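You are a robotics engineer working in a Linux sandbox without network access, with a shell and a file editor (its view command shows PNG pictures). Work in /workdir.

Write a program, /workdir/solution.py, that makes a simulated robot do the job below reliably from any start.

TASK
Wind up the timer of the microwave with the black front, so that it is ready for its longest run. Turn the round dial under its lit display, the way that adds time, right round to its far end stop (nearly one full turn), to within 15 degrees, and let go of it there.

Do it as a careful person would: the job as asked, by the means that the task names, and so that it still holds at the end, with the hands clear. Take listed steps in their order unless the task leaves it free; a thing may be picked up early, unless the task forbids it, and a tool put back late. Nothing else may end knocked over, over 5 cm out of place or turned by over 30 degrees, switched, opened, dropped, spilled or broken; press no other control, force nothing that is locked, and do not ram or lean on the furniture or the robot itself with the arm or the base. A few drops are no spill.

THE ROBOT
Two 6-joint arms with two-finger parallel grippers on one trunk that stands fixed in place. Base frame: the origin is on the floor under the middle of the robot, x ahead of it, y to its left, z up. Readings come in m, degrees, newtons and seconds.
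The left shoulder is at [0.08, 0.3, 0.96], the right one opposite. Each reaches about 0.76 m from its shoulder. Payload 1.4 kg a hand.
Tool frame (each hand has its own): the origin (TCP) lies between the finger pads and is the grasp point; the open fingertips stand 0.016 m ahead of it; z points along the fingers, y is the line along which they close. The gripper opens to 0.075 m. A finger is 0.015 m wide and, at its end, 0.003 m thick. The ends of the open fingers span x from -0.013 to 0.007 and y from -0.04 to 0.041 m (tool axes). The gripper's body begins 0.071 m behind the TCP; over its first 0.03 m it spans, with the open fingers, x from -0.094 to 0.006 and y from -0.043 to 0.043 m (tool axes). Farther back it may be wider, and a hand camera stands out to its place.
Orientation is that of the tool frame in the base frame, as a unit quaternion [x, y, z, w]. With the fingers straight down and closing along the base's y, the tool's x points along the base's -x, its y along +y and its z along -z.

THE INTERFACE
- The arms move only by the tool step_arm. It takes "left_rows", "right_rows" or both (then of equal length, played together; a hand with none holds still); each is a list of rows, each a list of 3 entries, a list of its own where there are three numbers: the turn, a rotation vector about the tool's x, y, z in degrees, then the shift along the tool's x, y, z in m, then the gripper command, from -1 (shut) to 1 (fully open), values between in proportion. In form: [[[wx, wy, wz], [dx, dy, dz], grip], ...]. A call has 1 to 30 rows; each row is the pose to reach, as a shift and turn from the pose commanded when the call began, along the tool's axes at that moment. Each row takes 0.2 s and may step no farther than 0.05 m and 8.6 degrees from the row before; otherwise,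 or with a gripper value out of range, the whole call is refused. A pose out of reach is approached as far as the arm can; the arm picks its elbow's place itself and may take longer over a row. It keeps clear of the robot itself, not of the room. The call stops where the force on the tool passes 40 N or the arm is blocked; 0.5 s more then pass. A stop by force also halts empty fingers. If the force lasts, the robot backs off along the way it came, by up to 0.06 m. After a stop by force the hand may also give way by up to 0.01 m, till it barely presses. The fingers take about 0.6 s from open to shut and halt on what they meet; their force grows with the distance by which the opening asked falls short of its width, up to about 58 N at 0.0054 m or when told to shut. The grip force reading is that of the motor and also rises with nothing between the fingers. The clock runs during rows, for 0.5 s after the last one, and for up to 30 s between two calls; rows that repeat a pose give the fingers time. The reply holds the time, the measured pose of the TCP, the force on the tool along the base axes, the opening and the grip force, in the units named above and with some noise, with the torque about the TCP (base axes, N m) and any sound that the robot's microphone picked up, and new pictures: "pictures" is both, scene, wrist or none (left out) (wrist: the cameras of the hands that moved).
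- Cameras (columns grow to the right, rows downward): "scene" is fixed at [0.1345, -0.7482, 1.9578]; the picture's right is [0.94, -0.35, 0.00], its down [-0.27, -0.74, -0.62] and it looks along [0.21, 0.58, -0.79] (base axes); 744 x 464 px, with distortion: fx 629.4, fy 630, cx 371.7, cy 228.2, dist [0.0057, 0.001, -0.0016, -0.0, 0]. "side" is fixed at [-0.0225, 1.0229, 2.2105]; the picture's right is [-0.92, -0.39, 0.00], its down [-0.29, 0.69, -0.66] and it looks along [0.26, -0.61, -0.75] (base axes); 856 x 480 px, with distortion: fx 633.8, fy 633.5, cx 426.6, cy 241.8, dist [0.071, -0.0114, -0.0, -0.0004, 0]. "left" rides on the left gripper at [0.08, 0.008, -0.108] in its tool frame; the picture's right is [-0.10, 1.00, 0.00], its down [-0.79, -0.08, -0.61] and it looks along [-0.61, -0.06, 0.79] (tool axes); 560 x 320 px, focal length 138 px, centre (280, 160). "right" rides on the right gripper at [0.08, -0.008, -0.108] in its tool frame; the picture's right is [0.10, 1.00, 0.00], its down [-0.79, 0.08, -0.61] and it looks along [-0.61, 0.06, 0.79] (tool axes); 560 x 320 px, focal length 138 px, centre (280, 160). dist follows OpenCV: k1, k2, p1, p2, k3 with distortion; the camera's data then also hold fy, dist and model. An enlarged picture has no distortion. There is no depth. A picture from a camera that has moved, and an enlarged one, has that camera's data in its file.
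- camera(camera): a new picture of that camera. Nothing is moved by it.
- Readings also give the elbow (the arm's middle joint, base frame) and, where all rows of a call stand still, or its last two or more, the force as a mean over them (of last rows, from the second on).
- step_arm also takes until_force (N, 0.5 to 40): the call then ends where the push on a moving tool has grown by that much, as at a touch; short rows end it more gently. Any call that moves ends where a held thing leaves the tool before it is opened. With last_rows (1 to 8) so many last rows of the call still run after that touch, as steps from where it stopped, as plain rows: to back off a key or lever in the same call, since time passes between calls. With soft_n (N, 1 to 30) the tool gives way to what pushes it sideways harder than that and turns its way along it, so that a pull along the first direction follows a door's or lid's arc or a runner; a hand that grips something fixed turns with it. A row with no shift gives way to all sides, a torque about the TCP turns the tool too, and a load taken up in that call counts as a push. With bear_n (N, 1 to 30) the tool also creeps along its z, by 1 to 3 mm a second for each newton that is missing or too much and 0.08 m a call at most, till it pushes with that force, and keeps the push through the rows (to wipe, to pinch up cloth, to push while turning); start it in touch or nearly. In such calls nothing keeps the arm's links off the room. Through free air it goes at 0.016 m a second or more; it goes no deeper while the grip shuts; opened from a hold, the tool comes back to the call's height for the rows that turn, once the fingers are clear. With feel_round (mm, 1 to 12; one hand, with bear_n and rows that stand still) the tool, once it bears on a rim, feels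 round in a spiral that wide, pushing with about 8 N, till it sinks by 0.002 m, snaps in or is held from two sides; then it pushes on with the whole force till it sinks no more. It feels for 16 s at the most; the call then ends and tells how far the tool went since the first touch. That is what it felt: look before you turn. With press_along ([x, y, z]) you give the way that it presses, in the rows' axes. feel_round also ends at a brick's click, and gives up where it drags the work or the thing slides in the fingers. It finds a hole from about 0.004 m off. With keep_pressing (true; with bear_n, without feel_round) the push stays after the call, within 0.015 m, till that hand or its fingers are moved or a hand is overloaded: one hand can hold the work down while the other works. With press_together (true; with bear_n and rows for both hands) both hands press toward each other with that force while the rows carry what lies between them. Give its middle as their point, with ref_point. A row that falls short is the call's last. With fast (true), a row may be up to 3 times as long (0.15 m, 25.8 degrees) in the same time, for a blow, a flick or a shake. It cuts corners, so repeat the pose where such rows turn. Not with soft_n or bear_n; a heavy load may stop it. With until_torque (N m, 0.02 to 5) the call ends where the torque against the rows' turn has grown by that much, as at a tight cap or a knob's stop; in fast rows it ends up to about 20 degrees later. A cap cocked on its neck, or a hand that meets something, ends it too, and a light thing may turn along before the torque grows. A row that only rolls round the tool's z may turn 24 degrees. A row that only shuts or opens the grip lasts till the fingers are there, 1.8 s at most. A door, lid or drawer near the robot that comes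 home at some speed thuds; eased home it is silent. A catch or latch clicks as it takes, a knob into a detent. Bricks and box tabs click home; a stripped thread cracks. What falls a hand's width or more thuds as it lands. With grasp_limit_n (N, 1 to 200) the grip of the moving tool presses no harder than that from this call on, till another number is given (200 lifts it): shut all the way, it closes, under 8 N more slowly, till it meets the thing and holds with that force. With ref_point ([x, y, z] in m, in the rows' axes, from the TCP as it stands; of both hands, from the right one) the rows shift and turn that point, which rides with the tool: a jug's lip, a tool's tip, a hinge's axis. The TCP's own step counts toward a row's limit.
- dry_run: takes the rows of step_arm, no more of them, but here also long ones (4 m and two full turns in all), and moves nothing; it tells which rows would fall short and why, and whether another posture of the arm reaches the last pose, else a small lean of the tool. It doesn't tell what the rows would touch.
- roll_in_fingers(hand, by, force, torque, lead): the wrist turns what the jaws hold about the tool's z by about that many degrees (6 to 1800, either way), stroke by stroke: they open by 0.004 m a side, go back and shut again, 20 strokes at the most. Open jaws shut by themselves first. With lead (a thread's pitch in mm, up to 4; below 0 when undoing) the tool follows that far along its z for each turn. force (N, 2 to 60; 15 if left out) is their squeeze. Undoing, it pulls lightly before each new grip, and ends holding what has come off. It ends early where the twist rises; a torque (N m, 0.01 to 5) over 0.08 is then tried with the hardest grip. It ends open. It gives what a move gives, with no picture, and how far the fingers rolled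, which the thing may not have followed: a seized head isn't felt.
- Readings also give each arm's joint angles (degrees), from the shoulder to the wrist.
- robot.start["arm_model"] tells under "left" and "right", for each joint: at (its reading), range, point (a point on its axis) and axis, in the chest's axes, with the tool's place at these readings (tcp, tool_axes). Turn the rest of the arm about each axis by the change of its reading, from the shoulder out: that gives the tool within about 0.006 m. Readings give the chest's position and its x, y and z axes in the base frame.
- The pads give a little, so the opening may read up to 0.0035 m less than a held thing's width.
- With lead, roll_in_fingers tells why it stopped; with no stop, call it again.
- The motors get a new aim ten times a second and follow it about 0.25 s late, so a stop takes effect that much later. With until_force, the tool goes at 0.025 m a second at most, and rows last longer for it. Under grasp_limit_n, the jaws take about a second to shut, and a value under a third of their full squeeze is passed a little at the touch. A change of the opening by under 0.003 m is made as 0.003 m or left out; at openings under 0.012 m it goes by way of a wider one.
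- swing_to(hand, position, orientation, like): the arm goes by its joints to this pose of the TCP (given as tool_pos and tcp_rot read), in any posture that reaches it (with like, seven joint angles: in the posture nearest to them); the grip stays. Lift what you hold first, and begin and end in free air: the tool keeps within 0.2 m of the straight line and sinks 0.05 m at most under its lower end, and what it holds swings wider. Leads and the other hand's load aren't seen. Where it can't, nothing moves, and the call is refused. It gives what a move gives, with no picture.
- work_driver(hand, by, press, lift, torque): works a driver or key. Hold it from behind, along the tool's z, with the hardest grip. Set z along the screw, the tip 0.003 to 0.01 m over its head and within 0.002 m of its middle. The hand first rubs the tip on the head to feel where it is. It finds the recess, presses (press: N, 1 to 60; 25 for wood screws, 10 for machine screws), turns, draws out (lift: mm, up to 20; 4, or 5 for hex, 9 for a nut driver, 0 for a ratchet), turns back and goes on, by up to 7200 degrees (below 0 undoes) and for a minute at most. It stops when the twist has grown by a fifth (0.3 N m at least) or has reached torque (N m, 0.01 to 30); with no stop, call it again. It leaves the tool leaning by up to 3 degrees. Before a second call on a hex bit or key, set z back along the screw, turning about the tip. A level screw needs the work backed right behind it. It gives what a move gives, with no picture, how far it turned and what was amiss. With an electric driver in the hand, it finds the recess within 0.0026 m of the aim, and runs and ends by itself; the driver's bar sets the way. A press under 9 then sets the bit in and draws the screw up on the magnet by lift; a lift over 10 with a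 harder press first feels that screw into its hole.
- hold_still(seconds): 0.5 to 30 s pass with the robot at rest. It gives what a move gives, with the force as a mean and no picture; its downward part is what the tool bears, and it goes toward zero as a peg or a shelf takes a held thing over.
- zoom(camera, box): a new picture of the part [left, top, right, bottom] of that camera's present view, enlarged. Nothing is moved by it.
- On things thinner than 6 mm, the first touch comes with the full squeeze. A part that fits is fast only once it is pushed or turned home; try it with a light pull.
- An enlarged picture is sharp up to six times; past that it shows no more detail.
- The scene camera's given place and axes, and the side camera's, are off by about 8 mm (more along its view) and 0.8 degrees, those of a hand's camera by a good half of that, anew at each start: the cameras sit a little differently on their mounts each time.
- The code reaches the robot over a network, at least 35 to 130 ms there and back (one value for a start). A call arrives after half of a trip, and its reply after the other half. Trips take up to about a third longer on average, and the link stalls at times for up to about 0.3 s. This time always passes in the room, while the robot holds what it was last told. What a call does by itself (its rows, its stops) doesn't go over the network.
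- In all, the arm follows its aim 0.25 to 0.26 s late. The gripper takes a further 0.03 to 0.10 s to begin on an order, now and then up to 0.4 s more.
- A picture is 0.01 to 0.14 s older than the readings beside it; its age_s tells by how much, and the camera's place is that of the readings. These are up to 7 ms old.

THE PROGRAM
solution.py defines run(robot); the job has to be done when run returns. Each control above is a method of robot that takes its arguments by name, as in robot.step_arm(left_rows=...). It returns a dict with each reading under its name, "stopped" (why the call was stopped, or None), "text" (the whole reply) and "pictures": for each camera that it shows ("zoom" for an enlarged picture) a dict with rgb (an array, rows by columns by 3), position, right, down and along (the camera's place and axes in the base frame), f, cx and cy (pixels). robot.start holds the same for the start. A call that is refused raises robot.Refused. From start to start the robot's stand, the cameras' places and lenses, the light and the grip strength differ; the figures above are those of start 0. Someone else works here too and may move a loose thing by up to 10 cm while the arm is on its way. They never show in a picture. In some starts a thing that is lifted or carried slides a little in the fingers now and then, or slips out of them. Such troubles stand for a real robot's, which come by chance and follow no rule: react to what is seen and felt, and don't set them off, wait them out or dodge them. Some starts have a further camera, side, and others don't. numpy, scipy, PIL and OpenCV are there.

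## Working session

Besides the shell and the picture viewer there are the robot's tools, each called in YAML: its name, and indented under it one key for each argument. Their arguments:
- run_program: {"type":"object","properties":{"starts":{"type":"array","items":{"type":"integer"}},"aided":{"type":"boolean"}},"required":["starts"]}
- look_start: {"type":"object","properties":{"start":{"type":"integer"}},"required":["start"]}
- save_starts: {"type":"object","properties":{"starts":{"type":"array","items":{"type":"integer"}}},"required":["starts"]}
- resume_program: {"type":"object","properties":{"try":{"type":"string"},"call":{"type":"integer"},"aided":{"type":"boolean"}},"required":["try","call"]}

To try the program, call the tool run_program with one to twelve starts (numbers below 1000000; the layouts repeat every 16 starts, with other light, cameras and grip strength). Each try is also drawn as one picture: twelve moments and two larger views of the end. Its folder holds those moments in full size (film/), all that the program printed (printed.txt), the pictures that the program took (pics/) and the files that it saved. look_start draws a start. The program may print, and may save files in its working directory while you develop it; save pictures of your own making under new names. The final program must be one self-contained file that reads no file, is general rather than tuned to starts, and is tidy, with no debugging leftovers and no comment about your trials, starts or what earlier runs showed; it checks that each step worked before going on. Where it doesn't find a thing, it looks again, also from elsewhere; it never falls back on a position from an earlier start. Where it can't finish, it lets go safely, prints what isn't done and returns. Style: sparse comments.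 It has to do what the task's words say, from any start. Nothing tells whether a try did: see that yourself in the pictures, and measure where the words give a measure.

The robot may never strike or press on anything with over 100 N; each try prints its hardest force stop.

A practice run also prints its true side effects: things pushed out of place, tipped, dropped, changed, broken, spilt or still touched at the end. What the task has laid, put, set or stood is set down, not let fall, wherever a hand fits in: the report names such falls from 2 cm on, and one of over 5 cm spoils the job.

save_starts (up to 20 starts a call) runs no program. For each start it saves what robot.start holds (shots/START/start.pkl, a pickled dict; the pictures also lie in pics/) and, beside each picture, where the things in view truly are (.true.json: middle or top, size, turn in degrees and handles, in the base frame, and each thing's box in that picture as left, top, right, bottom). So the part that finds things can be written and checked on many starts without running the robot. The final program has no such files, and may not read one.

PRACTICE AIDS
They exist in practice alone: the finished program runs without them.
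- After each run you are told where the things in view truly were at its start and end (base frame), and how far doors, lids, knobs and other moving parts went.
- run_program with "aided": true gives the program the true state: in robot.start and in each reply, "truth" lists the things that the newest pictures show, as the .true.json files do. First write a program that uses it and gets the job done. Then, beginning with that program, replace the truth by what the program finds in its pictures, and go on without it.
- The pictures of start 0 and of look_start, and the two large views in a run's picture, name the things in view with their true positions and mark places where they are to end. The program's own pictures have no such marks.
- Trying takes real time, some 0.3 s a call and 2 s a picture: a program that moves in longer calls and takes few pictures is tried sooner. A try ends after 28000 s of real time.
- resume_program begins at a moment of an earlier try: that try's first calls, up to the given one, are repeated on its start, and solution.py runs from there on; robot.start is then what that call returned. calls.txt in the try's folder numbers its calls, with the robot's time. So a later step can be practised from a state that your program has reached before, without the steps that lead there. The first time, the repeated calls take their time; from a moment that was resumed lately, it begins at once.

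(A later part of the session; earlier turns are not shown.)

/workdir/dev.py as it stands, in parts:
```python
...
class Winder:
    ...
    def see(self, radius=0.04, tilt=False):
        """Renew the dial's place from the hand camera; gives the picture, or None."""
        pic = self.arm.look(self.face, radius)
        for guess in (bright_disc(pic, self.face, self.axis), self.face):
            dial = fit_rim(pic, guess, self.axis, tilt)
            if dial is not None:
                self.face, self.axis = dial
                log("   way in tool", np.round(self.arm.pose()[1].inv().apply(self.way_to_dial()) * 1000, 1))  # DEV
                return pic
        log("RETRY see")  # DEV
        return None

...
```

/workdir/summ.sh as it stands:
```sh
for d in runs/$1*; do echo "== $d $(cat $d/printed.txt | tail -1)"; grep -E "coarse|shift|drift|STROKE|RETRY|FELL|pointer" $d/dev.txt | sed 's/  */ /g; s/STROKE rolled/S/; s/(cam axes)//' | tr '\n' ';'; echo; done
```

run_program:
  starts: [20,21,22,23,24,25,26,27,28,29,30,31]

```text
start 20: the program ran to its end; ended at 126 s after 89 calls; force stops 0; side effects: none; picture: runs/007_start20/film.png
truly, at the start (base frame, m): microwave time dial middle [0.613, -0.008, 1.057], turned to 0.0 degrees (shut 0.0, open 330.0); soup cup middle [0.5, -0.18, 0.938], turned -107.0 degrees; ladle middle [0.49, -0.4, 0.943], turned -90.0 degrees; top wrap drawer middle [0.574, -0.375, 0.736], slid to 0.0 (shut 0.0, open 0.4); soup kettle heat dial middle [0.628, -0.38, 0.952], turned to 210.0 degrees (shut 210.0, open 0.0); soup cup middle [0.5, -0.6, 0.938], turned 99.0 degrees; microwave door middle [0.638, 0.236, 1.051], turned to 0.0 degrees (shut 0.0, open 100.0); catering can middle [0.578, 0.27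, 0.592], turned -94.0 degrees; microwave start button middle [0.622, -0.03, 0.949], slid to -0.0 (shut 0.0, open 0.002); bun steamer power switch middle [0.619, 0.58, 0.975], turned to -18.0 degrees (shut -18.0, open 18.0); microwave stop button middle [0.622, 0.014, 0.949], slid to -0.0 (shut 0.0, open 0.002)
truly, at the end (base frame, m): microwave time dial middle [0.613, -0.008, 1.057], turned to 329.8 degrees (shut 0.0, open 330.0); microwave stop button middle [0.622, 0.014, 0.949], slid to -0.0 (shut 0.0, open 0.002); microwave start button middle [0.622, -0.03, 0.949], slid to -0.0 (shut 0.0, open 0.002); soup cup middle [0.5, -0.18, 0.938], turned -107.0 degrees; microwave door middle [0.638, 0.236, 1.051], turned to 0.0 degrees (shut 0.0, open 100.0); catering can middle [0.578, 0.27, 0.592], turned -94.0 degrees; soup kettle heat dial middle [0.628, -0.38, 0.952], turned to 210.0 degrees (shut 210.0, open 0.0); bun steamer power switch middle [0.619, 0.58, 0.975], turned to -18.0 degrees (shut -18.0, open 18.0); microwave turntable middle [0.818, 0.228, 0.948], turned to 0.0 degrees (shut 0.0, open 90.0)
truly, parts that move: microwave time dial turns from 0 (shut) to 330 (open) degrees: 0 at the start, 0 to 329.8 on the way, 329.8 at the end; top wrap drawer slides from 0 (shut) to 400 (open) mm: 0 at the start, 0 to 0 on the way, 0 at the end; soup kettle heat dial turns from 210 (shut) to 0 (open) degrees: 210 at the start, 210 to 210 on the way, 210 at the end; microwave door turns from 0 (shut) to 100 (open) degrees: 0 at the start, 0 to 0 on the way, 0 at the end; microwave start button slides from 0 (shut) to 2 (open) mm: -0 at the start, -0 to -0 on the way, -0 at the end; bun steamer power switch turns from -18 (shut) to 18 (open) degrees: -18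 at the start, -18 to -18 on the way, -18 at the end; microwave stop button slides from 0 (shut) to 2 (open) mm: -0 at the start, -0 to -0 on the way, -0 at the end; microwave turntable turns from 0 (shut) to 90 (open) degrees: 0 at the start, 0 to 0 on the way, 0 at the end
The timer is wound to its end stop, 329 degrees round.

start 21: the program ran to its end; ended at 122 s after 86 calls; force stops 0; side effects: none; picture: runs/007_start21/film.png
truly, at the start (base frame, m): microwave time dial middle [0.713, -0.058, 1.057], turned to 0.0 degrees (shut 0.0, open 330.0); soup cup middle [0.6, -0.23, 0.938], turned -107.0 degrees; ladle middle [0.59, -0.45, 0.943], turned -90.0 degrees; top wrap drawer middle [0.674, -0.425, 0.736], slid to 0.0 (shut 0.0, open 0.4); soup kettle heat dial middle [0.728, -0.43, 0.952], turned to 210.0 degrees (shut 210.0, open 0.0); microwave door middle [0.738, 0.186, 1.051], turned to 0.0 degrees (shut 0.0, open 100.0); microwave start button middle [0.722, -0.08, 0.949], slid to -0.0 (shut 0.0, open 0.002); bun steamer power switch middle [0.719, 0.53, 0.975], turned to -18.0 degrees (shut -18.0, open 18.0); soup cup middle [0.6, -0.65, 0.938], turned 99.0 degrees; catering can middle [0.678, 0.22, 0.592], turned -94.0 degrees; microwave stop button middle [0.722, -0.036, 0.949], slid to -0.0 (shut 0.0, open 0.002); left can cupboard door middle [0.529, 0.474, 0.499], turned to 0.0 degrees (shut 0.0, open 100.0)
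truly, at the end (base frame, m): microwave time dial middle [0.713, -0.058, 1.057], turned to 329.6 degrees (shut 0.0, open 330.0); microwave start button middle [0.722, -0.08, 0.949], slid to -0.0 (shut 0.0, open 0.002); microwave stop button middle [0.722, -0.036, 0.949], slid to -0.0 (shut 0.0, open 0.002); soup cup middle [0.6, -0.23, 0.938], turned -107.0 degrees; microwave door middle [0.738, 0.186, 1.051], turned to 0.0 degrees (shut 0.0, open 100.0); bun steamer power switch middle [0.719, 0.53, 0.975], turned to -18.0 degrees (shut -18.0, open 18.0); catering can middle [0.678, 0.22, 0.592], turned -94.0 degrees; soup kettle heat dial middle [0.728, -0.43, 0.952], turned to 210.0 degrees (shut 210.0, open 0.0); microwave turntable middle [0.918, 0.178, 0.948], turned to 0.0 degrees (shut 0.0, open 90.0); left can cupboard door middle [0.529, 0.474, 0.499], turned to 0.0 degrees (shut 0.0, open 100.0)
truly, parts that move: microwave time dial turns from 0 (shut) to 330 (open) degrees: 0 at the start, 0 to 329.6 on the way, 329.6 at the end; top wrap drawer slides from 0 (shut) to 400 (open) mm: 0 at the start, 0 to 0 on the way, 0 at the end; soup kettle heat dial turns from 210 (shut) to 0 (open) degrees: 210 at the start, 210 to 210 on the way, 210 at the end; microwave door turns from 0 (shut) to 100 (open) degrees: 0 at the start, 0 to 0 on the way, 0 at the end; microwave start button slides from 0 (shut) to 2 (open) mm: -0 at the start, -0 to -0 on the way, -0 at the end; bun steamer power switch turns from -18 (shut) to 18 (open) degrees: -18 at the start, -18 to -18 on the way, -18 at the end; microwave stop button slides from 0 (shut) to 2 (open) mm: -0 at the start, -0 to -0 on the way, -0 at the end; left can cupboard door turns from 0 (shut) to 100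 (open) degrees: 0 at the start, 0 to 0 on the way, 0 at the end
The timer is wound to its end stop, 329 degrees round.

start 22: the program ran to its end; ended at 127 s after 85 calls; force stops 0; side effects: none; picture: runs/007_start22/film.png
truly, at the start (base frame, m): microwave time dial middle [0.713, -0.008, 1.057], turned to 0.0 degrees (shut 0.0, open 330.0); soup cup middle [0.6, -0.18, 0.938], turned -107.0 degrees; ladle middle [0.59, -0.4, 0.943], turned -90.0 degrees; top wrap drawer middle [0.674, -0.375, 0.736], slid to 0.0 (shut 0.0, open 0.4); soup kettle heat dial middle [0.728, -0.38, 0.952], turned to 210.0 degrees (shut 210.0, open 0.0); soup cup middle [0.6, -0.6, 0.938], turned 99.0 degrees; microwave door middle [0.738, 0.236, 1.051], turned to 0.0 degrees (shut 0.0, open 100.0); catering can middle [0.678, 0.27, 0.592], turned -94.0 degrees; microwave start button middle [0.722, -0.03, 0.949], slid to -0.0 (shut 0.0, open 0.002); bun steamer power switch middle [0.719, 0.58, 0.975], turned to -18.0 degrees (shut -18.0, open 18.0); microwave stop button middle [0.722, 0.014, 0.949], slid to -0.0 (shut 0.0, open 0.002)
truly, at the end (base frame, m): microwave time dial middle [0.713, -0.008, 1.057], turned to 329.7 degrees (shut 0.0, open 330.0); microwave stop button middle [0.722, 0.014, 0.949], slid to -0.0 (shut 0.0, open 0.002); microwave start button middle [0.722, -0.03, 0.949], slid to -0.0 (shut 0.0, open 0.002); soup cup middle [0.6, -0.18, 0.938], turned -107.0 degrees; microwave door middle [0.738, 0.236, 1.051], turned to 0.0 degrees (shut 0.0, open 100.0); catering can middle [0.678, 0.27, 0.592], turned -94.0 degrees; soup kettle heat dial middle [0.728, -0.38, 0.952], turned to 210.0 degrees (shut 210.0,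 open 0.0); microwave turntable middle [0.918, 0.228, 0.948], turned to 0.0 degrees (shut 0.0, open 90.0); bun steamer power switch middle [0.719, 0.58, 0.975], turned to -18.0 degrees (shut -18.0, open 18.0)
truly, parts that move: microwave time dial turns from 0 (shut) to 330 (open) degrees: 0 at the start, 0 to 329.7 on the way, 329.7 at the end; top wrap drawer slides from 0 (shut) to 400 (open) mm: 0 at the start, 0 to 0 on the way, 0 at the end; soup kettle heat dial turns from 210 (shut) to 0 (open) degrees: 210 at the start, 210 to 210 on the way, 210 at the end; microwave door turns from 0 (shut) to 100 (open) degrees: 0 at the start, 0 to 0 on the way, 0 at the end; microwave start button slides from 0 (shut) to 2 (open) mm: -0 at the start, -0 to -0 on the way, -0 at the end; bun steamer power switch turns from -18 (shut) to 18 (open) degrees: -18 at the start, -18 to -18 on the way, -18 at the end; microwave stop button slides from 0 (shut) to 2 (open) mm: -0 at the start, -0 to -0 on the way, -0 at the end; microwave turntable turns from 0 (shut) to 90 (open) degrees: 0 at the start, 0 to 0 on the way, 0 at the end
The timer is wound to its end stop, 330 degrees round.

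start 23: the program ran to its end; ended at 118 s after 87 calls; force stops 0; side effects: none; picture: runs/007_start23/film.png
truly, at the start (base frame, m): microwave time dial middle [0.663, 0.042, 1.057], turned to 0.0 degrees (shut 0.0, open 330.0); ladle middle [0.54, -0.35, 0.943], turned -90.0 degrees; soup cup middle [0.55, -0.13, 0.938], turned -107.0 degrees; top wrap drawer middle [0.624, -0.325, 0.736], slid to 0.0 (shut 0.0, open 0.4); soup kettle heat dial middle [0.678, -0.33, 0.952], turned to 210.0 degrees (shut 210.0, open 0.0); soup cup middle [0.55, -0.55, 0.938], turned 99.0 degrees; microwave door middle [0.688, 0.286, 1.051], turned to 0.0 degrees (shut 0.0, open 100.0); microwave stop button middle [0.672, 0.064, 0.949], slid to -0.0 (shut 0.0, open 0.002); catering can middle [0.628, 0.32, 0.592], turned -94.0 degrees; microwave start button middle [0.672, 0.02, 0.949], slid to -0.0 (shut 0.0, open 0.002); right can cupboard door middle [0.479, 0.126, 0.499], turned to 0.0 degrees (shut 0.0, open 100.0); bun steamer power switch middle [0.669, 0.63, 0.975], turned to -18.0 degrees (shut -18.0, open 18.0)
truly, at the end (base frame, m): microwave time dial middle [0.663, 0.042, 1.057], turned to 329.4 degrees (shut 0.0, open 330.0); microwave start button middle [0.672, 0.02, 0.949], slid to -0.0 (shut 0.0, open 0.002); microwave stop button middle [0.672, 0.064, 0.949], slid to -0.0 (shut 0.0, open 0.002); soup cup middle [0.55, -0.13, 0.938], turned -107.0 degrees; microwave door middle [0.688, 0.286, 1.051], turned to 0.0 degrees (shut 0.0, open 100.0); catering can middle [0.628, 0.32, 0.592], turned -94.0 degrees; soup kettle heat dial middle [0.678, -0.33, 0.952], turned to 210.0 degrees (shut 210.0, open 0.0); right can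 cupboard door middle [0.479, 0.126, 0.499], turned to 0.0 degrees (shut 0.0, open 100.0); bun steamer power switch middle [0.669, 0.63, 0.975], turned to -18.0 degrees (shut -18.0, open 18.0); microwave turntable middle [0.868, 0.278, 0.948], turned to 0.0 degrees (shut 0.0, open 90.0)
truly, parts that move: microwave time dial turns from 0 (shut) to 330 (open) degrees: 0 at the start, 0 to 329.4 on the way, 329.4 at the end; top wrap drawer slides from 0 (shut) to 400 (open) mm: 0 at the start, 0 to 0 on the way, 0 at the end; soup kettle heat dial turns from 210 (shut) to 0 (open) degrees: 210 at the start, 210 to 210 on the way, 210 at the end; microwave door turns from 0 (shut) to 100 (open) degrees: 0 at the start, 0 to 0 on the way, 0 at the end; microwave stop button slides from 0 (shut) to 2 (open) mm: -0 at the start, -0 to -0 on the way, -0 at the end; microwave start button slides from 0 (shut) to 2 (open) mm: -0 at the start, -0 to -0 on the way, -0 at the end; right can cupboard door turns from 0 (shut) to 100 (open) degrees: 0 at the start, 0 to 0 on the way, 0 at the end; bun steamer power switch turns from -18 (shut) to 18 (open) degrees: -18 at the start, -18 to -18 on the way, -18 at the end
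The timer is wound to its end stop, 329 degrees round.

start 24: the program ran to its end; ended at 115 s after 86 calls; force stops 0; side effects: none; picture: runs/007_start24/film.png
truly, at the start (base frame, m): microwave time dial middle [0.613, -0.008, 1.057], turned to 0.0 degrees (shut 0.0, open 330.0); soup cup middle [0.5, -0.18, 0.938], turned -107.0 degrees; ladle middle [0.49, -0.4, 0.943], turned -90.0 degrees; top wrap drawer middle [0.574, -0.375, 0.736], slid to 0.0 (shut 0.0, open 0.4); soup kettle heat dial middle [0.628, -0.38, 0.952], turned to 210.0 degrees (shut 210.0, open 0.0); soup cup middle [0.5, -0.6, 0.938], turned 99.0 degrees; microwave door middle [0.638, 0.236, 1.051], turned to 0.0 degrees (shut 0.0, open 100.0); catering can middle [0.578, 0.27, 0.592], turned -94.0 degrees; microwave start button middle [0.622, -0.03, 0.949], slid to -0.0 (shut 0.0, open 0.002); microwave stop button middle [0.622, 0.014, 0.949], slid to -0.0 (shut 0.0, open 0.002); bun steamer power switch middle [0.619, 0.58, 0.975], turned to -18.0 degrees (shut -18.0, open 18.0)
truly, at the end (base frame, m): microwave time dial middle [0.613, -0.008, 1.057], turned to 329.5 degrees (shut 0.0, open 330.0); microwave stop button middle [0.622, 0.014, 0.949], slid to -0.0 (shut 0.0, open 0.002); microwave start button middle [0.622, -0.03, 0.949], slid to -0.0 (shut 0.0, open 0.002); soup cup middle [0.5, -0.18, 0.938], turned -107.0 degrees; microwave door middle [0.638, 0.236, 1.051], turned to 0.0 degrees (shut 0.0, open 100.0); catering can middle [0.578, 0.27, 0.592], turned -94.0 degrees; soup kettle heat dial middle [0.628, -0.38, 0.952], turned to 210.0 degrees (shut 210.0, open 0.0); bun steamer power switch middle [0.619, 0.58, 0.975],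 turned to -18.0 degrees (shut -18.0, open 18.0); microwave turntable middle [0.818, 0.228, 0.948], turned to 0.0 degrees (shut 0.0, open 90.0)
truly, parts that move: microwave time dial turns from 0 (shut) to 330 (open) degrees: 0 at the start, 0 to 329.5 on the way, 329.5 at the end; top wrap drawer slides from 0 (shut) to 400 (open) mm: 0 at the start, 0 to 0 on the way, 0 at the end; soup kettle heat dial turns from 210 (shut) to 0 (open) degrees: 210 at the start, 210 to 210 on the way, 210 at the end; microwave door turns from 0 (shut) to 100 (open) degrees: 0 at the start, 0 to 0 on the way, 0 at the end; microwave start button slides from 0 (shut) to 2 (open) mm: -0 at the start, -0 to -0 on the way, -0 at the end; microwave stop button slides from 0 (shut) to 2 (open) mm: -0 at the start, -0 to -0 on the way, -0 at the end; bun steamer power switch turns from -18 (shut) to 18 (open) degrees: -18 at the start, -18 to -18 on the way, -18 at the end; microwave turntable turns from 0 (shut) to 90 (open) degrees: 0 at the start, 0 to 0 on the way, 0 at the end
The timer is wound to its end stop, 330 degrees round.

start 25: the program ran to its end; ended at 134 s after 101 calls; force stops 0; side effects: none; picture: runs/007_start25/film.png
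truly, at the start (base frame, m): microwave time dial middle [0.713, -0.058, 1.057], turned to 0.0 degrees (shut 0.0, open 330.0); soup cup middle [0.6, -0.23, 0.938], turned -107.0 degrees; ladle middle [0.59, -0.45, 0.943], turned -90.0 degrees; top wrap drawer middle [0.674, -0.425, 0.736], slid to 0.0 (shut 0.0, open 0.4); soup kettle heat dial middle [0.728, -0.43, 0.952], turned to 210.0 degrees (shut 210.0, open 0.0); microwave door middle [0.738, 0.186, 1.051], turned to 0.0 degrees (shut 0.0, open 100.0); microwave start button middle [0.722, -0.08, 0.949], slid to -0.0 (shut 0.0, open 0.002); bun steamer power switch middle [0.719, 0.53, 0.975], turned to -18.0 degrees (shut -18.0, open 18.0); soup cup middle [0.6, -0.65, 0.938], turned 99.0 degrees; catering can middle [0.678, 0.22, 0.592], turned -94.0 degrees; microwave stop button middle [0.722, -0.036, 0.949], slid to -0.0 (shut 0.0, open 0.002); left can cupboard door middle [0.529, 0.474, 0.499], turned to 0.0 degrees (shut 0.0, open 100.0)
truly, at the end (base frame, m): microwave time dial middle [0.713, -0.058, 1.057], turned to 329.5 degrees (shut 0.0, open 330.0); microwave start button middle [0.722, -0.08, 0.949], slid to -0.0 (shut 0.0, open 0.002); microwave stop button middle [0.722, -0.036, 0.949], slid to -0.0 (shut 0.0, open 0.002); soup cup middle [0.6, -0.23, 0.938], turned -107.0 degrees; microwave door middle [0.738, 0.186, 1.051], turned to 0.0 degrees (shut 0.0, open 100.0); bun steamer power switch middle [0.719, 0.53, 0.975], turned to -18.0 degrees (shut -18.0, open 18.0); catering can middle [0.678, 0.22, 0.592], turned -94.0 degrees; soup kettle heat dial middle [0.728, -0.43, 0.952], turned to 210.0 degrees (shut 210.0, open 0.0); microwave turntable middle [0.918, 0.178, 0.948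], turned to 0.0 degrees (shut 0.0, open 90.0); left can cupboard door middle [0.529, 0.474, 0.499], turned to 0.0 degrees (shut 0.0, open 100.0)
truly, parts that move: microwave time dial turns from 0 (shut) to 330 (open) degrees: 0 at the start, 0 to 329.5 on the way, 329.5 at the end; top wrap drawer slides from 0 (shut) to 400 (open) mm: 0 at the start, 0 to 0 on the way, 0 at the end; soup kettle heat dial turns from 210 (shut) to 0 (open) degrees: 210 at the start, 210 to 210 on the way, 210 at the end; microwave door turns from 0 (shut) to 100 (open) degrees: 0 at the start, 0 to 0 on the way, 0 at the end; microwave start button slides from 0 (shut) to 2 (open) mm: -0 at the start, -0 to -0 on the way, -0 at the end; bun steamer power switch turns from -18 (shut) to 18 (open) degrees: -18 at the start, -18 to -18 on the way, -18 at the end; microwave stop button slides from 0 (shut) to 2 (open) mm: -0 at the start, -0 to -0 on the way, -0 at the end; left can cupboard door turns from 0 (shut) to 100 (open) degrees: 0 at the start, 0 to 0 on the way, 0 at the end
The timer is wound to its end stop, 329 degrees round.

start 26: the program ran to its end; ended at 120 s after 82 calls; force stops 0; side effects: none; picture: runs/007_start26/film.png
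truly, at the start (base frame, m): microwave time dial middle [0.713, -0.008, 1.057], turned to 0.0 degrees (shut 0.0, open 330.0); soup cup middle [0.6, -0.18, 0.938], turned -107.0 degrees; ladle middle [0.59, -0.4, 0.943], turned -90.0 degrees; top wrap drawer middle [0.674, -0.375, 0.736], slid to 0.0 (shut 0.0, open 0.4); soup kettle heat dial middle [0.728, -0.38, 0.952], turned to 210.0 degrees (shut 210.0, open 0.0); soup cup middle [0.6, -0.6, 0.938], turned 99.0 degrees; microwave door middle [0.738, 0.236, 1.051], turned to 0.0 degrees (shut 0.0, open 100.0); catering can middle [0.678, 0.27, 0.592], turned -94.0 degrees; microwave start button middle [0.722, -0.03, 0.949], slid to -0.0 (shut 0.0, open 0.002); bun steamer power switch middle [0.719, 0.58, 0.975], turned to -18.0 degrees (shut -18.0, open 18.0); microwave stop button middle [0.722, 0.014, 0.949], slid to -0.0 (shut 0.0, open 0.002)
truly, at the end (base frame, m): microwave time dial middle [0.713, -0.008, 1.057], turned to 329.7 degrees (shut 0.0, open 330.0); microwave stop button middle [0.722, 0.014, 0.949], slid to -0.0 (shut 0.0, open 0.002); microwave start button middle [0.722, -0.03, 0.949], slid to -0.0 (shut 0.0, open 0.002); soup cup middle [0.6, -0.18, 0.938], turned -107.0 degrees; microwave door middle [0.738, 0.236, 1.051], turned to 0.0 degrees (shut 0.0, open 100.0); catering can middle [0.678, 0.27, 0.592], turned -94.0 degrees; soup kettle heat dial middle [0.728, -0.38, 0.952], turned to 210.0 degrees (shut 210.0, open 0.0); bun steamer power switch middle [0.719, 0.58, 0.975], turned to -18.0 degrees (shut -18.0, open 18.0); microwave turntable middle [0.918, 0.228, 0.948], turned to 0.0 degrees (shut 0.0, open 90.0)
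truly, parts that move: microwave time dial turns from 0 (shut) to 330 (open) degrees: 0 at the start, 0 to 329.7 on the way, 329.7 at the end; top wrap drawer slides from 0 (shut) to 400 (open) mm: 0 at the start, 0 to 0 on the way, 0 at the end; soup kettle heat dial turns from 210 (shut) to 0 (open) degrees: 210 at the start, 210 to 210 on the way, 210 at the end; microwave door turns from 0 (shut) to 100 (open) degrees: 0 at the start, 0 to 0 on the way, 0 at the end; microwave start button slides from 0 (shut) to 2 (open) mm: -0 at the start, -0 to -0 on the way, -0 at the end; bun steamer power switch turns from -18 (shut) to 18 (open) degrees: -18 at the start, -18 to -18 on the way, -18 at the end; microwave stop button slides from 0 (shut) to 2 (open) mm: -0 at the start, -0 to -0 on the way, -0 at the end; microwave turntable turns from 0 (shut) to 90 (open) degrees: 0 at the start, 0 to 0 on the way, 0 at the end
The timer is wound to its end stop, 329 degrees round.

start 27: the program ran to its end; ended at 118 s after 83 calls; force stops 0; side effects: none; picture: runs/007_start27/film.png
truly, at the start (base frame, m): microwave time dial middle [0.663, 0.042, 1.057], turned to 0.0 degrees (shut 0.0, open 330.0); ladle middle [0.54, -0.35, 0.943], turned -90.0 degrees; soup cup middle [0.55, -0.13, 0.938], turned -107.0 degrees; top wrap drawer middle [0.624, -0.325, 0.736], slid to 0.0 (shut 0.0, open 0.4); soup kettle heat dial middle [0.678, -0.33, 0.952], turned to 210.0 degrees (shut 210.0, open 0.0); soup cup middle [0.55, -0.55, 0.938], turned 99.0 degrees; microwave door middle [0.688, 0.286, 1.051], turned to 0.0 degrees (shut 0.0, open 100.0); microwave stop button middle [0.672, 0.064, 0.949], slid to -0.0 (shut 0.0, open 0.002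); catering can middle [0.628, 0.32, 0.592], turned -94.0 degrees; microwave start button middle [0.672, 0.02, 0.949], slid to -0.0 (shut 0.0, open 0.002); right can cupboard door middle [0.479, 0.126, 0.499], turned to 0.0 degrees (shut 0.0, open 100.0); bun steamer power switch middle [0.669, 0.63, 0.975], turned to -18.0 degrees (shut -18.0, open 18.0)
truly, at the end (base frame, m): microwave time dial middle [0.663, 0.042, 1.057], turned to 329.6 degrees (shut 0.0, open 330.0); microwave stop button middle [0.672, 0.064, 0.949], slid to -0.0 (shut 0.0, open 0.002); microwave start button middle [0.672, 0.02, 0.949], slid to -0.0 (shut 0.0, open 0.002); soup cup middle [0.55, -0.13, 0.938], turned -107.0 degrees; microwave door middle [0.688, 0.286, 1.051], turned to 0.0 degrees (shut 0.0, open 100.0); catering can middle [0.628, 0.32, 0.592], turned -94.0 degrees; soup kettle heat dial middle [0.678, -0.33, 0.952], turned to 210.0 degrees (shut 210.0, open 0.0); right can cupboard door middle [0.479, 0.126, 0.499], turned to 0.0 degrees (shut 0.0, open 100.0); bun steamer power switch middle [0.669, 0.63, 0.975], turned to -18.0 degrees (shut -18.0, open 18.0); microwave turntable middle [0.868, 0.278, 0.948], turned to 0.0 degrees (shut 0.0, open 90.0)
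truly, parts that move: microwave time dial turns from 0 (shut) to 330 (open) degrees: 0 at the start, 0 to 329.6 on the way, 329.6 at the end; top wrap drawer slides from 0 (shut) to 400 (open) mm: 0 at the start, 0 to 0 on the way, 0 at the end; soup kettle heat dial turns from 210 (shut) to 0 (open) degrees: 210 at the start, 210 to 210 on the way, 210 at the end; microwave door turns from 0 (shut) to 100 (open) degrees: 0 at the start, 0 to 0 on the way, 0 at the end; microwave stop button slides from 0 (shut) to 2 (open) mm: -0 at the start, -0 to -0 on the way, -0 at the end; microwave start button slides from 0 (shut) to 2 (open) mm: -0 at the start, -0 to -0 on the way, -0 at the end; right can cupboard door turns from 0 (shut) to 100 (open) degrees: 0 at the start, 0 to 0 on the way, 0 at the end; bun steamer power switch turns from -18 (shut) to 18 (open) degrees: -18 at the start, -18 to -18 on the way, -18 at the end
The timer is wound to its end stop, 329 degrees round.

start 28: the program ran to its end; ended at 122 s after 85 calls; force stops 0; side effects: none; picture: runs/007_start28/film.png
truly, at the start (base frame, m): microwave time dial middle [0.713, -0.058, 1.057], turned to 0.0 degrees (shut 0.0, open 330.0); soup cup middle [0.6, -0.23, 0.938], turned -107.0 degrees; ladle middle [0.59, -0.45, 0.943], turned -90.0 degrees; top wrap drawer middle [0.674, -0.425, 0.736], slid to 0.0 (shut 0.0, open 0.4); soup kettle heat dial middle [0.728, -0.43, 0.952], turned to 210.0 degrees (shut 210.0, open 0.0); microwave door middle [0.738, 0.186, 1.051], turned to 0.0 degrees (shut 0.0, open 100.0); microwave start button middle [0.722, -0.08, 0.949], slid to -0.0 (shut 0.0, open 0.002); bun steamer power switch middle [0.719, 0.53, 0.975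], turned to -18.0 degrees (shut -18.0, open 18.0); soup cup middle [0.6, -0.65, 0.938], turned 99.0 degrees; catering can middle [0.678, 0.22, 0.592], turned -94.0 degrees; microwave stop button middle [0.722, -0.036, 0.949], slid to -0.0 (shut 0.0, open 0.002); left can cupboard door middle [0.529, 0.474, 0.499], turned to 0.0 degrees (shut 0.0, open 100.0)
truly, at the end (base frame, m): microwave time dial middle [0.713, -0.058, 1.057], turned to 329.9 degrees (shut 0.0, open 330.0); microwave stop button middle [0.722, -0.036, 0.949], slid to -0.0 (shut 0.0, open 0.002); microwave start button middle [0.722, -0.08, 0.949], slid to -0.0 (shut 0.0, open 0.002); soup cup middle [0.6, -0.23, 0.938], turned -107.0 degrees; microwave door middle [0.738, 0.186, 1.051], turned to 0.0 degrees (shut 0.0, open 100.0); bun steamer power switch middle [0.719, 0.53, 0.975], turned to -18.0 degrees (shut -18.0, open 18.0); catering can middle [0.678, 0.22, 0.592], turned -94.0 degrees; soup kettle heat dial middle [0.728, -0.43, 0.952], turned to 210.0 degrees (shut 210.0, open 0.0); microwave turntable middle [0.918, 0.178, 0.948], turned to 0.0 degrees (shut 0.0, open 90.0); left can cupboard door middle [0.529, 0.474, 0.499], turned to 0.0 degrees (shut 0.0, open 100.0)
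truly, parts that move: microwave time dial turns from 0 (shut) to 330 (open) degrees: 0 at the start, 0 to 329.9 on the way, 329.9 at the end; top wrap drawer slides from 0 (shut) to 400 (open) mm: 0 at the start, 0 to 0 on the way, 0 at the end; soup kettle heat dial turns from 210 (shut) to 0 (open) degrees: 210 at the start, 210 to 210 on the way, 210 at the end; microwave door turns from 0 (shut) to 100 (open) degrees: 0 at the start, 0 to 0 on the way, 0 at the end; microwave start button slides from 0 (shut) to 2 (open) mm: -0 at the start, -0 to -0 on the way, -0 at the end; bun steamer power switch turns from -18 (shut) to 18 (open) degrees: -18 at the start, -18 to -18 on the way, -18 at the end; microwave stop button slides from 0 (shut) to 2 (open) mm: -0 at the start, -0 to -0 on the way, -0 at the end; left can cupboard door turns from 0 (shut) to 100 (open) degrees: 0 at the start, 0 to 0 on the way, 0 at the end
The timer is wound to its end stop, 330 degrees round.

start 29: the program ran to its end; ended at 110 s after 79 calls; force stops 0; side effects: none; picture: runs/007_start29/film.png
truly, at the start (base frame, m): microwave time dial middle [0.713, -0.008, 1.057], turned to 0.0 degrees (shut 0.0, open 330.0); soup cup middle [0.6, -0.18, 0.938], turned -107.0 degrees; ladle middle [0.59, -0.4, 0.943], turned -90.0 degrees; top wrap drawer middle [0.674, -0.375, 0.736], slid to 0.0 (shut 0.0, open 0.4); soup kettle heat dial middle [0.728, -0.38, 0.952], turned to 210.0 degrees (shut 210.0, open 0.0); soup cup middle [0.6, -0.6, 0.938], turned 99.0 degrees; microwave door middle [0.738, 0.236, 1.051], turned to 0.0 degrees (shut 0.0, open 100.0); catering can middle [0.678, 0.27, 0.592], turned -94.0 degrees; microwave start button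 middle [0.722, -0.03, 0.949], slid to -0.0 (shut 0.0, open 0.002); bun steamer power switch middle [0.719, 0.58, 0.975], turned to -18.0 degrees (shut -18.0, open 18.0); microwave stop button middle [0.722, 0.014, 0.949], slid to -0.0 (shut 0.0, open 0.002)
truly, at the end (base frame, m): microwave time dial middle [0.713, -0.008, 1.057], turned to 330.0 degrees (shut 0.0, open 330.0); microwave stop button middle [0.722, 0.014, 0.949], slid to -0.0 (shut 0.0, open 0.002); microwave start button middle [0.722, -0.03, 0.949], slid to -0.0 (shut 0.0, open 0.002); soup cup middle [0.6, -0.18, 0.938], turned -107.0 degrees; microwave door middle [0.738, 0.236, 1.051], turned to 0.0 degrees (shut 0.0, open 100.0); catering can middle [0.678, 0.27, 0.592], turned -94.0 degrees; soup kettle heat dial middle [0.728, -0.38, 0.952], turned to 210.0 degrees (shut 210.0, open 0.0); bun steamer power switch middle [0.719, 0.58, 0.975], turned to -18.0 degrees (shut -18.0, open 18.0); microwave turntable middle [0.918, 0.228, 0.948], turned to 0.0 degrees (shut 0.0, open 90.0)
truly, parts that move: microwave time dial turns from 0 (shut) to 330 (open) degrees: 0 at the start, 0 to 330 on the way, 330 at the end; top wrap drawer slides from 0 (shut) to 400 (open) mm: 0 at the start, 0 to 0 on the way, 0 at the end; soup kettle heat dial turns from 210 (shut) to 0 (open) degrees: 210 at the start, 210 to 210 on the way, 210 at the end; microwave door turns from 0 (shut) to 100 (open) degrees: 0 at the start, 0 to 0 on the way, 0 at the end; microwave start button slides from 0 (shut) to 2 (open) mm: -0 at the start, -0 to -0 on the way, -0 at the end; bun steamer power switch turns from -18 (shut) to 18 (open) degrees: -18 at the start, -18 to -18 on the way, -18 at the end; microwave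 stop button slides from 0 (shut) to 2 (open) mm: -0 at the start, -0 to -0 on the way, -0 at the end; microwave turntable turns from 0 (shut) to 90 (open) degrees: 0 at the start, 0 to 0 on the way, 0 at the end
The timer is wound to its end stop, 330 degrees round.

start 30: the program ran to its end; ended at 118 s after 81 calls; force stops 0; side effects: none; picture: runs/007_start30/film.png
truly, at the start (base frame, m): microwave time dial middle [0.663, 0.042, 1.057], turned to 0.0 degrees (shut 0.0, open 330.0); ladle middle [0.54, -0.35, 0.943], turned -90.0 degrees; soup cup middle [0.55, -0.13, 0.938], turned -107.0 degrees; top wrap drawer middle [0.624, -0.325, 0.736], slid to 0.0 (shut 0.0, open 0.4); soup kettle heat dial middle [0.678, -0.33, 0.952], turned to 210.0 degrees (shut 210.0, open 0.0); soup cup middle [0.55, -0.55, 0.938], turned 99.0 degrees; microwave door middle [0.688, 0.286, 1.051], turned to 0.0 degrees (shut 0.0, open 100.0); microwave stop button middle [0.672, 0.064, 0.949], slid to -0.0 (shut 0.0, open 0.002); catering can middle [0.628, 0.32, 0.592], turned -94.0 degrees; microwave start button middle [0.672, 0.02, 0.949], slid to -0.0 (shut 0.0, open 0.002); right can cupboard door middle [0.479, 0.126, 0.499], turned to 0.0 degrees (shut 0.0, open 100.0); bun steamer power switch middle [0.669, 0.63, 0.975], turned to -18.0 degrees (shut -18.0, open 18.0)
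truly, at the end (base frame, m): microwave time dial middle [0.663, 0.042, 1.057], turned to 329.7 degrees (shut 0.0, open 330.0); microwave stop button middle [0.672, 0.064, 0.949], slid to -0.0 (shut 0.0, open 0.002); microwave start button middle [0.672, 0.02, 0.949], slid to -0.0 (shut 0.0, open 0.002); soup cup middle [0.55, -0.13, 0.938], turned -107.0 degrees; microwave door middle [0.688, 0.286, 1.051], turned to 0.0 degrees (shut 0.0, open 100.0); catering can middle [0.628, 0.32, 0.592], turned -94.0 degrees; soup kettle heat dial middle [0.678, -0.33, 0.952], turned to 210.0 degrees (shut 210.0, open 0.0); right can cupboard door middle [0.479, 0.126, 0.499], turned to 0.0 degrees (shut 0.0, open 100.0); bun steamer power switch middle [0.669, 0.63, 0.975], turned to -18.0 degrees (shut -18.0, open 18.0); microwave turntable middle [0.868, 0.278, 0.948], turned to 0.0 degrees (shut 0.0, open 90.0)
truly, parts that move: microwave time dial turns from 0 (shut) to 330 (open) degrees: 0 at the start, 0 to 329.7 on the way, 329.7 at the end; top wrap drawer slides from 0 (shut) to 400 (open) mm: 0 at the start, 0 to 0 on the way, 0 at the end; soup kettle heat dial turns from 210 (shut) to 0 (open) degrees: 210 at the start, 210 to 210 on the way, 210 at the end; microwave door turns from 0 (shut) to 100 (open) degrees: 0 at the start, 0 to 0 on the way, 0 at the end; microwave stop button slides from 0 (shut) to 2 (open) mm: -0 at the start, -0 to -0 on the way, -0 at the end; microwave start button slides from 0 (shut) to 2 (open) mm: -0 at the start, -0 to -0 on the way, -0 at the end; right can cupboard door turns from 0 (shut) to 100 (open) degrees: 0 at the start, 0 to 0 on the way, 0 at the end; bun steamer power switch turns from -18 (shut) to 18 (open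) degrees: -18 at the start, -18 to -18 on the way, -18 at the end
The timer is wound to its end stop, 330 degrees round.

start 31: the program ran to its end; ended at 141 s after 99 calls; force stops 0; side effects: none; picture: runs/007_start31/film.png
truly, at the start (base frame, m): microwave time dial middle [0.663, 0.042, 1.057], turned to 0.0 degrees (shut 0.0, open 330.0); ladle middle [0.54, -0.35, 0.943], turned -90.0 degrees; soup cup middle [0.55, -0.13, 0.938], turned -107.0 degrees; top wrap drawer middle [0.624, -0.325, 0.736], slid to 0.0 (shut 0.0, open 0.4); soup kettle heat dial middle [0.678, -0.33, 0.952], turned to 210.0 degrees (shut 210.0, open 0.0); soup cup middle [0.55, -0.55, 0.938], turned 99.0 degrees; microwave door middle [0.688, 0.286, 1.051], turned to 0.0 degrees (shut 0.0, open 100.0); microwave stop button middle [0.672, 0.064, 0.949], slid to -0.0 (shut 0.0, open 0.002); catering can middle [0.628, 0.32, 0.592], turned -94.0 degrees; microwave start button middle [0.672, 0.02, 0.949], slid to -0.0 (shut 0.0, open 0.002); right can cupboard door middle [0.479, 0.126, 0.499], turned to 0.0 degrees (shut 0.0, open 100.0); bun steamer power switch middle [0.669, 0.63, 0.975], turned to -18.0 degrees (shut -18.0, open 18.0)
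truly, at the end (base frame, m): microwave time dial middle [0.663, 0.042, 1.057], turned to 329.6 degrees (shut 0.0, open 330.0); microwave start button middle [0.672, 0.02, 0.949], slid to -0.0 (shut 0.0, open 0.002); microwave stop button middle [0.672, 0.064, 0.949], slid to -0.0 (shut 0.0, open 0.002); soup cup middle [0.55, -0.13, 0.938], turned -107.0 degrees; microwave door middle [0.688, 0.286, 1.051], turned to 0.0 degrees (shut 0.0, open 100.0); catering can middle [0.628, 0.32, 0.592], turned -94.0 degrees; soup kettle heat dial middle [0.678, -0.33, 0.952], turned to 210.0 degrees (shut 210.0, open 0.0); right can cupboard door middle [0.479, 0.126, 0.499], turned to 0.0 degrees (shut 0.0, open 100.0); bun steamer power switch middle [0.669, 0.63, 0.975], turned to -18.0 degrees (shut -18.0, open 18.0); microwave turntable middle [0.868, 0.278, 0.948], turned to 0.0 degrees (shut 0.0, open 90.0)
truly, parts that move: microwave time dial turns from 0 (shut) to 330 (open) degrees: 0 at the start, 0 to 329.6 on the way, 329.6 at the end; top wrap drawer slides from 0 (shut) to 400 (open) mm: 0 at the start, 0 to 0 on the way, 0 at the end; soup kettle heat dial turns from 210 (shut) to 0 (open) degrees: 210 at the start, 210 to 210 on the way, 210 at the end; microwave door turns from 0 (shut) to 100 (open) degrees: 0 at the start, 0 to 0 on the way, 0 at the end; microwave stop button slides from 0 (shut) to 2 (open) mm: -0 at the start, -0 to -0 on the way, -0 at the end; microwave start button slides from 0 (shut) to 2 (open) mm: -0 at the start, -0 to -0 on the way, -0 at the end; right can cupboard door turns from 0 (shut) to 100 (open) degrees: 0 at the start, 0 to 0 on the way, 0 at the end; bun steamer power switch turns from -18 (shut) to 18 (open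) degrees: -18 at the start, -18 to -18 on the way, -18 at the end
The timer is wound to its end stop, 330 degrees round.
```

```bash
cd /workdir; bash summ.sh 007; for d in runs/007*; do echo $d $(ls $d/pics | grep -c 000_side.png) $(grep -A3 "in grip" $d/dev.txt | grep "way in" | sed 's/way in tool//' | tr -s ' ' | tr '\n' ' '); done
```

```text
== runs/007_start20 The timer is wound to its end stop, 329 degrees round.
coarse scene [ 609. -13. 1065.]; shift [-5. -1.6 -1.3] 8 10;coarse right [ 608. 9. 1089.];coarse right [ 586. -12. 1086.];drift [-5.2 -6.3 -4.6]; pointer 5 41.4 -0.1; pointer 93 73.4 0.1;S 92 False gained 88 wound 88; pointer 183 116.1 0.1;S 91 False gained 90 wound 178; pointer 275 108.0 0.1;S 92 False gained 92 wound 270; pointer 334 90.6 -0.4;S 60 True gained 59 wound 329;
== runs/007_start21 The timer is wound to its end stop, 329 degrees round.
coarse scene [ 704. -56. 1053.]; shift [ 5.9 -1.3 -0.2] 4 4;coarse right [ 712. -65. 1064.];coarse right [ 703. -57. 1057.];drift [-5.1 -2.1 -5.7]; pointer 2 43.6 -2.0; pointer 91 87.3 0.6;S 91 False gained 89 wound 89; pointer 180 116.6 0.6;S 92 False gained 89 wound 178; pointer 271 106.4 0.6;S 92 False gained 91 wound 269; pointer 331 111.2 -0.1;S 66 True gained 60 wound 329;
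== runs/007_start22 The timer is wound to its end stop, 330 degrees round.
coarse scene [ 712. -20. 1052.]; shift [ 2.3 -5.5 -2.5] 9 10;coarse right [ 716. -6. 1114.];coarse right [ 674. -14. 1086.];drift [-5.4 -0.8 -6.5]; pointer 2 50.1 -0.9; pointer 91 76.0 0.2;S 92 False gained 89 wound 89; pointer 181 125.2 0.1;S 91 False gained 90 wound 179; pointer 273 112.6 0.1;S 92 False gained 92 wound 271; pointer 332 95.4 -0.5;S 68 True gained 59 wound 330;
== runs/007_start23 The timer is wound to its end stop, 329 degrees round.
coarse scene [ 669. 33. 1061.]; shift [ 1.6 -0.5 -2. ] 5 5;coarse right [ 655. 46. 1056.];coarse right [ 664. 42. 1055.];drift [-6. -0.6 -5. ]; pointer 2 51.1 -1.7; pointer 90 93.0 0.4;S 92 False gained 88 wound 88; pointer 181 133.5 0.3;S 91 False gained 91 wound 179; pointer 271 117.6 0.1;S 92 False gained 90 wound 269;RETRY see; pointer 331 98.8 -0.4;S 66 True gained 60 wound 329;
== runs/007_start24 The timer is wound to its end stop, 330 degrees round.
coarse scene [ 605. -4. 1068.]; shift [ 1.8 -2.9 4. ] 5 7;coarse right [ 606. -10. 1064.];coarse right [ 602. -6. 1060.];drift [-5.4 1.3 -4.7]; pointer 1 65.6 -0.8; pointer 89 84.0 0.1;S 92 False gained 88 wound 88; pointer 179 131.9 0.0;S 92 False gained 90 wound 178; pointer 271 127.6 -0.0;S 91 False gained 92 wound 270; pointer 331 106.8 0.8;S 67 True gained 60 wound 330;
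== runs/007_start25 The timer is wound to its end stop, 329 degrees round.
coarse scene [ 711. -56. 1068.]; shift [ 2.1 -2.8 -6.2] 5 6;coarse right [ 720. -72. 1024.];coarse right [ 728. -62. 1025.];drift [-1.1 0.2 -5.8]; pointer 357 72.4 -1.8; pointer 86 106.2 -0.0;S 91 False gained 89 wound 89;RETRY see; pointer 177 126.0 -0.1;S 91 False gained 91 wound 180; pointer 267 122.8 -0.1;S 91 False gained 90 wound 270; pointer 326 117.4 1.2;S 63 True gained 59 wound 329;
== runs/007_start26 The timer is wound to its end stop, 329 degrees round.
coarse scene [ 710. -10. 1074.]; shift [ 7.8 -4.8 0.4] 3 3;RETRY tips; shift [ 7.9 -5.1 0.8] 11 11;coarse right [ 722. -24. 1072.];coarse right [ 699. -14. 1056.];drift [-3.4 -1. -5.7]; pointer 2 58.4 -1.0; pointer 91 101.3 0.4;S 92 False gained 89 wound 89; pointer 181 137.1 -0.1;S 91 False gained 90 wound 179; pointer 272 122.7 -0.4;S 91 False gained 91 wound 270; pointer 331 106.3 0.4;S 67 True gained 59 wound 329;
== runs/007_start27 The timer is wound to its end stop, 329 degrees round.
coarse scene [ 652. 37. 1063.]; shift [-0.1 -2. 2.3] 4 5;coarse right [ 659. 24. 1030.];coarse right [ 664. 42. 1041.];drift [-1.5 -0.5 -5.6]; pointer 359 75.4 -1.0; pointer 88 97.3 0.2;S 92 False gained 89 wound 89; pointer 178 132.4 0.1;S 91 False gained 90 wound 179; pointer 269 122.1 -0.0;S 91 False gained 91 wound 270; pointer 328 109.1 0.2;S 64 True gained 59 wound 329;
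== runs/007_start28 The timer is wound to its end stop, 330 degrees round.
coarse scene [ 704. -66. 1084.]; shift [ 2.7 0.6 -1.3] 8 9;coarse right [ 725. -65. 1079.];coarse right [ 695. -63. 1074.];drift [-4.8 -1.5 -4.1]; pointer 4 40.4 -1.1; pointer 93 79.2 0.4;S 91 False gained 89 wound 89; pointer 183 124.4 0.2;S 91 False gained 90 wound 179; pointer 274 98.4 0.3;S 91 False gained 91 wound 270; pointer 334 95.9 -0.1;S 61 True gained 60 wound 330;
== runs/007_start29 The timer is wound to its end stop, 330 degrees round.
coarse scene [ 715. -9. 1053.]; shift [4.1 3.3 4.3] 4 4;coarse right [ 708. -18. 1054.];coarse right [ 707. -7. 1056.];drift [-3.8 -1.1 -6. ]; pointer 2 55.6 -1.2; pointer 92 95.8 0.8;S 92 False gained 90 wound 90; pointer 182 138.4 0.6;S 92 False gained 90 wound 180; pointer 273 106.7 0.7;S 92 False gained 91 wound 271; pointer 332 104.8 0.5;S 61 True gained 59 wound 330;
== runs/007_start30 The timer is wound to its end stop, 330 degrees round.
coarse scene [ 649. 32. 1063.]; shift [ 5.4 -3.6 6.3] 5 5;coarse right [ 656. 35. 1057.];coarse right [ 653. 41. 1052.];drift [-3.4 -3.4 -4.1]; pointer 3 62.4 -1.3; pointer 92 88.4 0.3;S 92 False gained 89 wound 89; pointer 182 132.4 0.0;S 92 False gained 90 wound 179; pointer 273 116.0 -0.2;S 91 False gained 91 wound 270; pointer 333 107.7 -0.5;S 68 True gained 60 wound 330;
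== runs/007_start31 The timer is wound to its end stop, 330 degrees round.
coarse scene [ 638. 31. 1060.]; shift [ 2.7 -1. -4.7] 4 4;coarse right [ 665. 33. 1040.];coarse right [ 672. 43. 1039.];drift [-2.3 3.6 -8.8]; pointer 357 69.4 -1.1;RETRY see; pointer 86 105.0 0.0;S 91 False gained 89 wound 89;RETRY see; pointer 176 136.6 0.1;S 92 False gained 90 wound 179; pointer 267 133.3 0.7;S 91 False gained 91 wound 270; pointer 327 108.8 0.7;S 62 True gained 60 wound 330;
runs/007_start20 1 [-1.9 0.8 -3.2] [ 2.7 0.7 -3.1] [ 2.1 0.8 -2.9] [ 1.8 0.9 -2.1]
runs/007_start21 1 [ 2.4 0.3 -4.3] [ 0.5 0.7 -2.4] [ 1.7 0.5 -1.7] [ 0.4 0.7 -3.2]
runs/007_start22 1 [ 1.7 0.3 -2.5] [ 3.6 0.2 -3.2] [ 3.2 0.2 -2.3] [-0.5 0.4 -1. ]
runs/007_start23 1 [ 0.3 0.9 -3.4] [ 1.5 -0. -2.7] [-0.6 -0.1 -2.5]
runs/007_start24 1 [ 1. 0.1 -1.5] [-1.9 0.2 -1.3] [-0.6 -0.3 -3. ] [ 0.7 -0.1 -1.7]
runs/007_start25 1 [ 2.9 0.3 -3. ] [ 4.3 -0.2 -2.8] [ 3.2 0.7 -2. ]
runs/007_start26 1 [ 0.7 1. -1.6] [ 0.1 1. -1.9] [ 0.6 1.3 -1.8] [-1.7 0.9 -2. ]
runs/007_start27 1 [ 1.1 0.5 -3.3] [ 0.4 0.7 -1.6] [ 1.4 0.9 -2.3] [ 0.3 1. -1.8]
runs/007_start28 1 [ 2.5 0.8 -2.6] [ 2.4 0.3 -3.4] [ 2.5 0.6 -2.7] [ 2. 1.2 -2.2]
runs/007_start29 1 [ 1.8 0.2 -2.4] [ 1.7 0.6 -2.8] [ 2.1 0.7 -2.3] [ 1.3 0.4 -1.8]
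runs/007_start30 1 [ 1.6 0.1 -2.2] [-0.1 0.3 -1.7] [ 2.3 0.5 -3.5] [-2.3 0.8 -2.1]
runs/007_start31 1 [ 7.3 -0.2 -1.2] [ 5.2 -0.5 -1.6]
```

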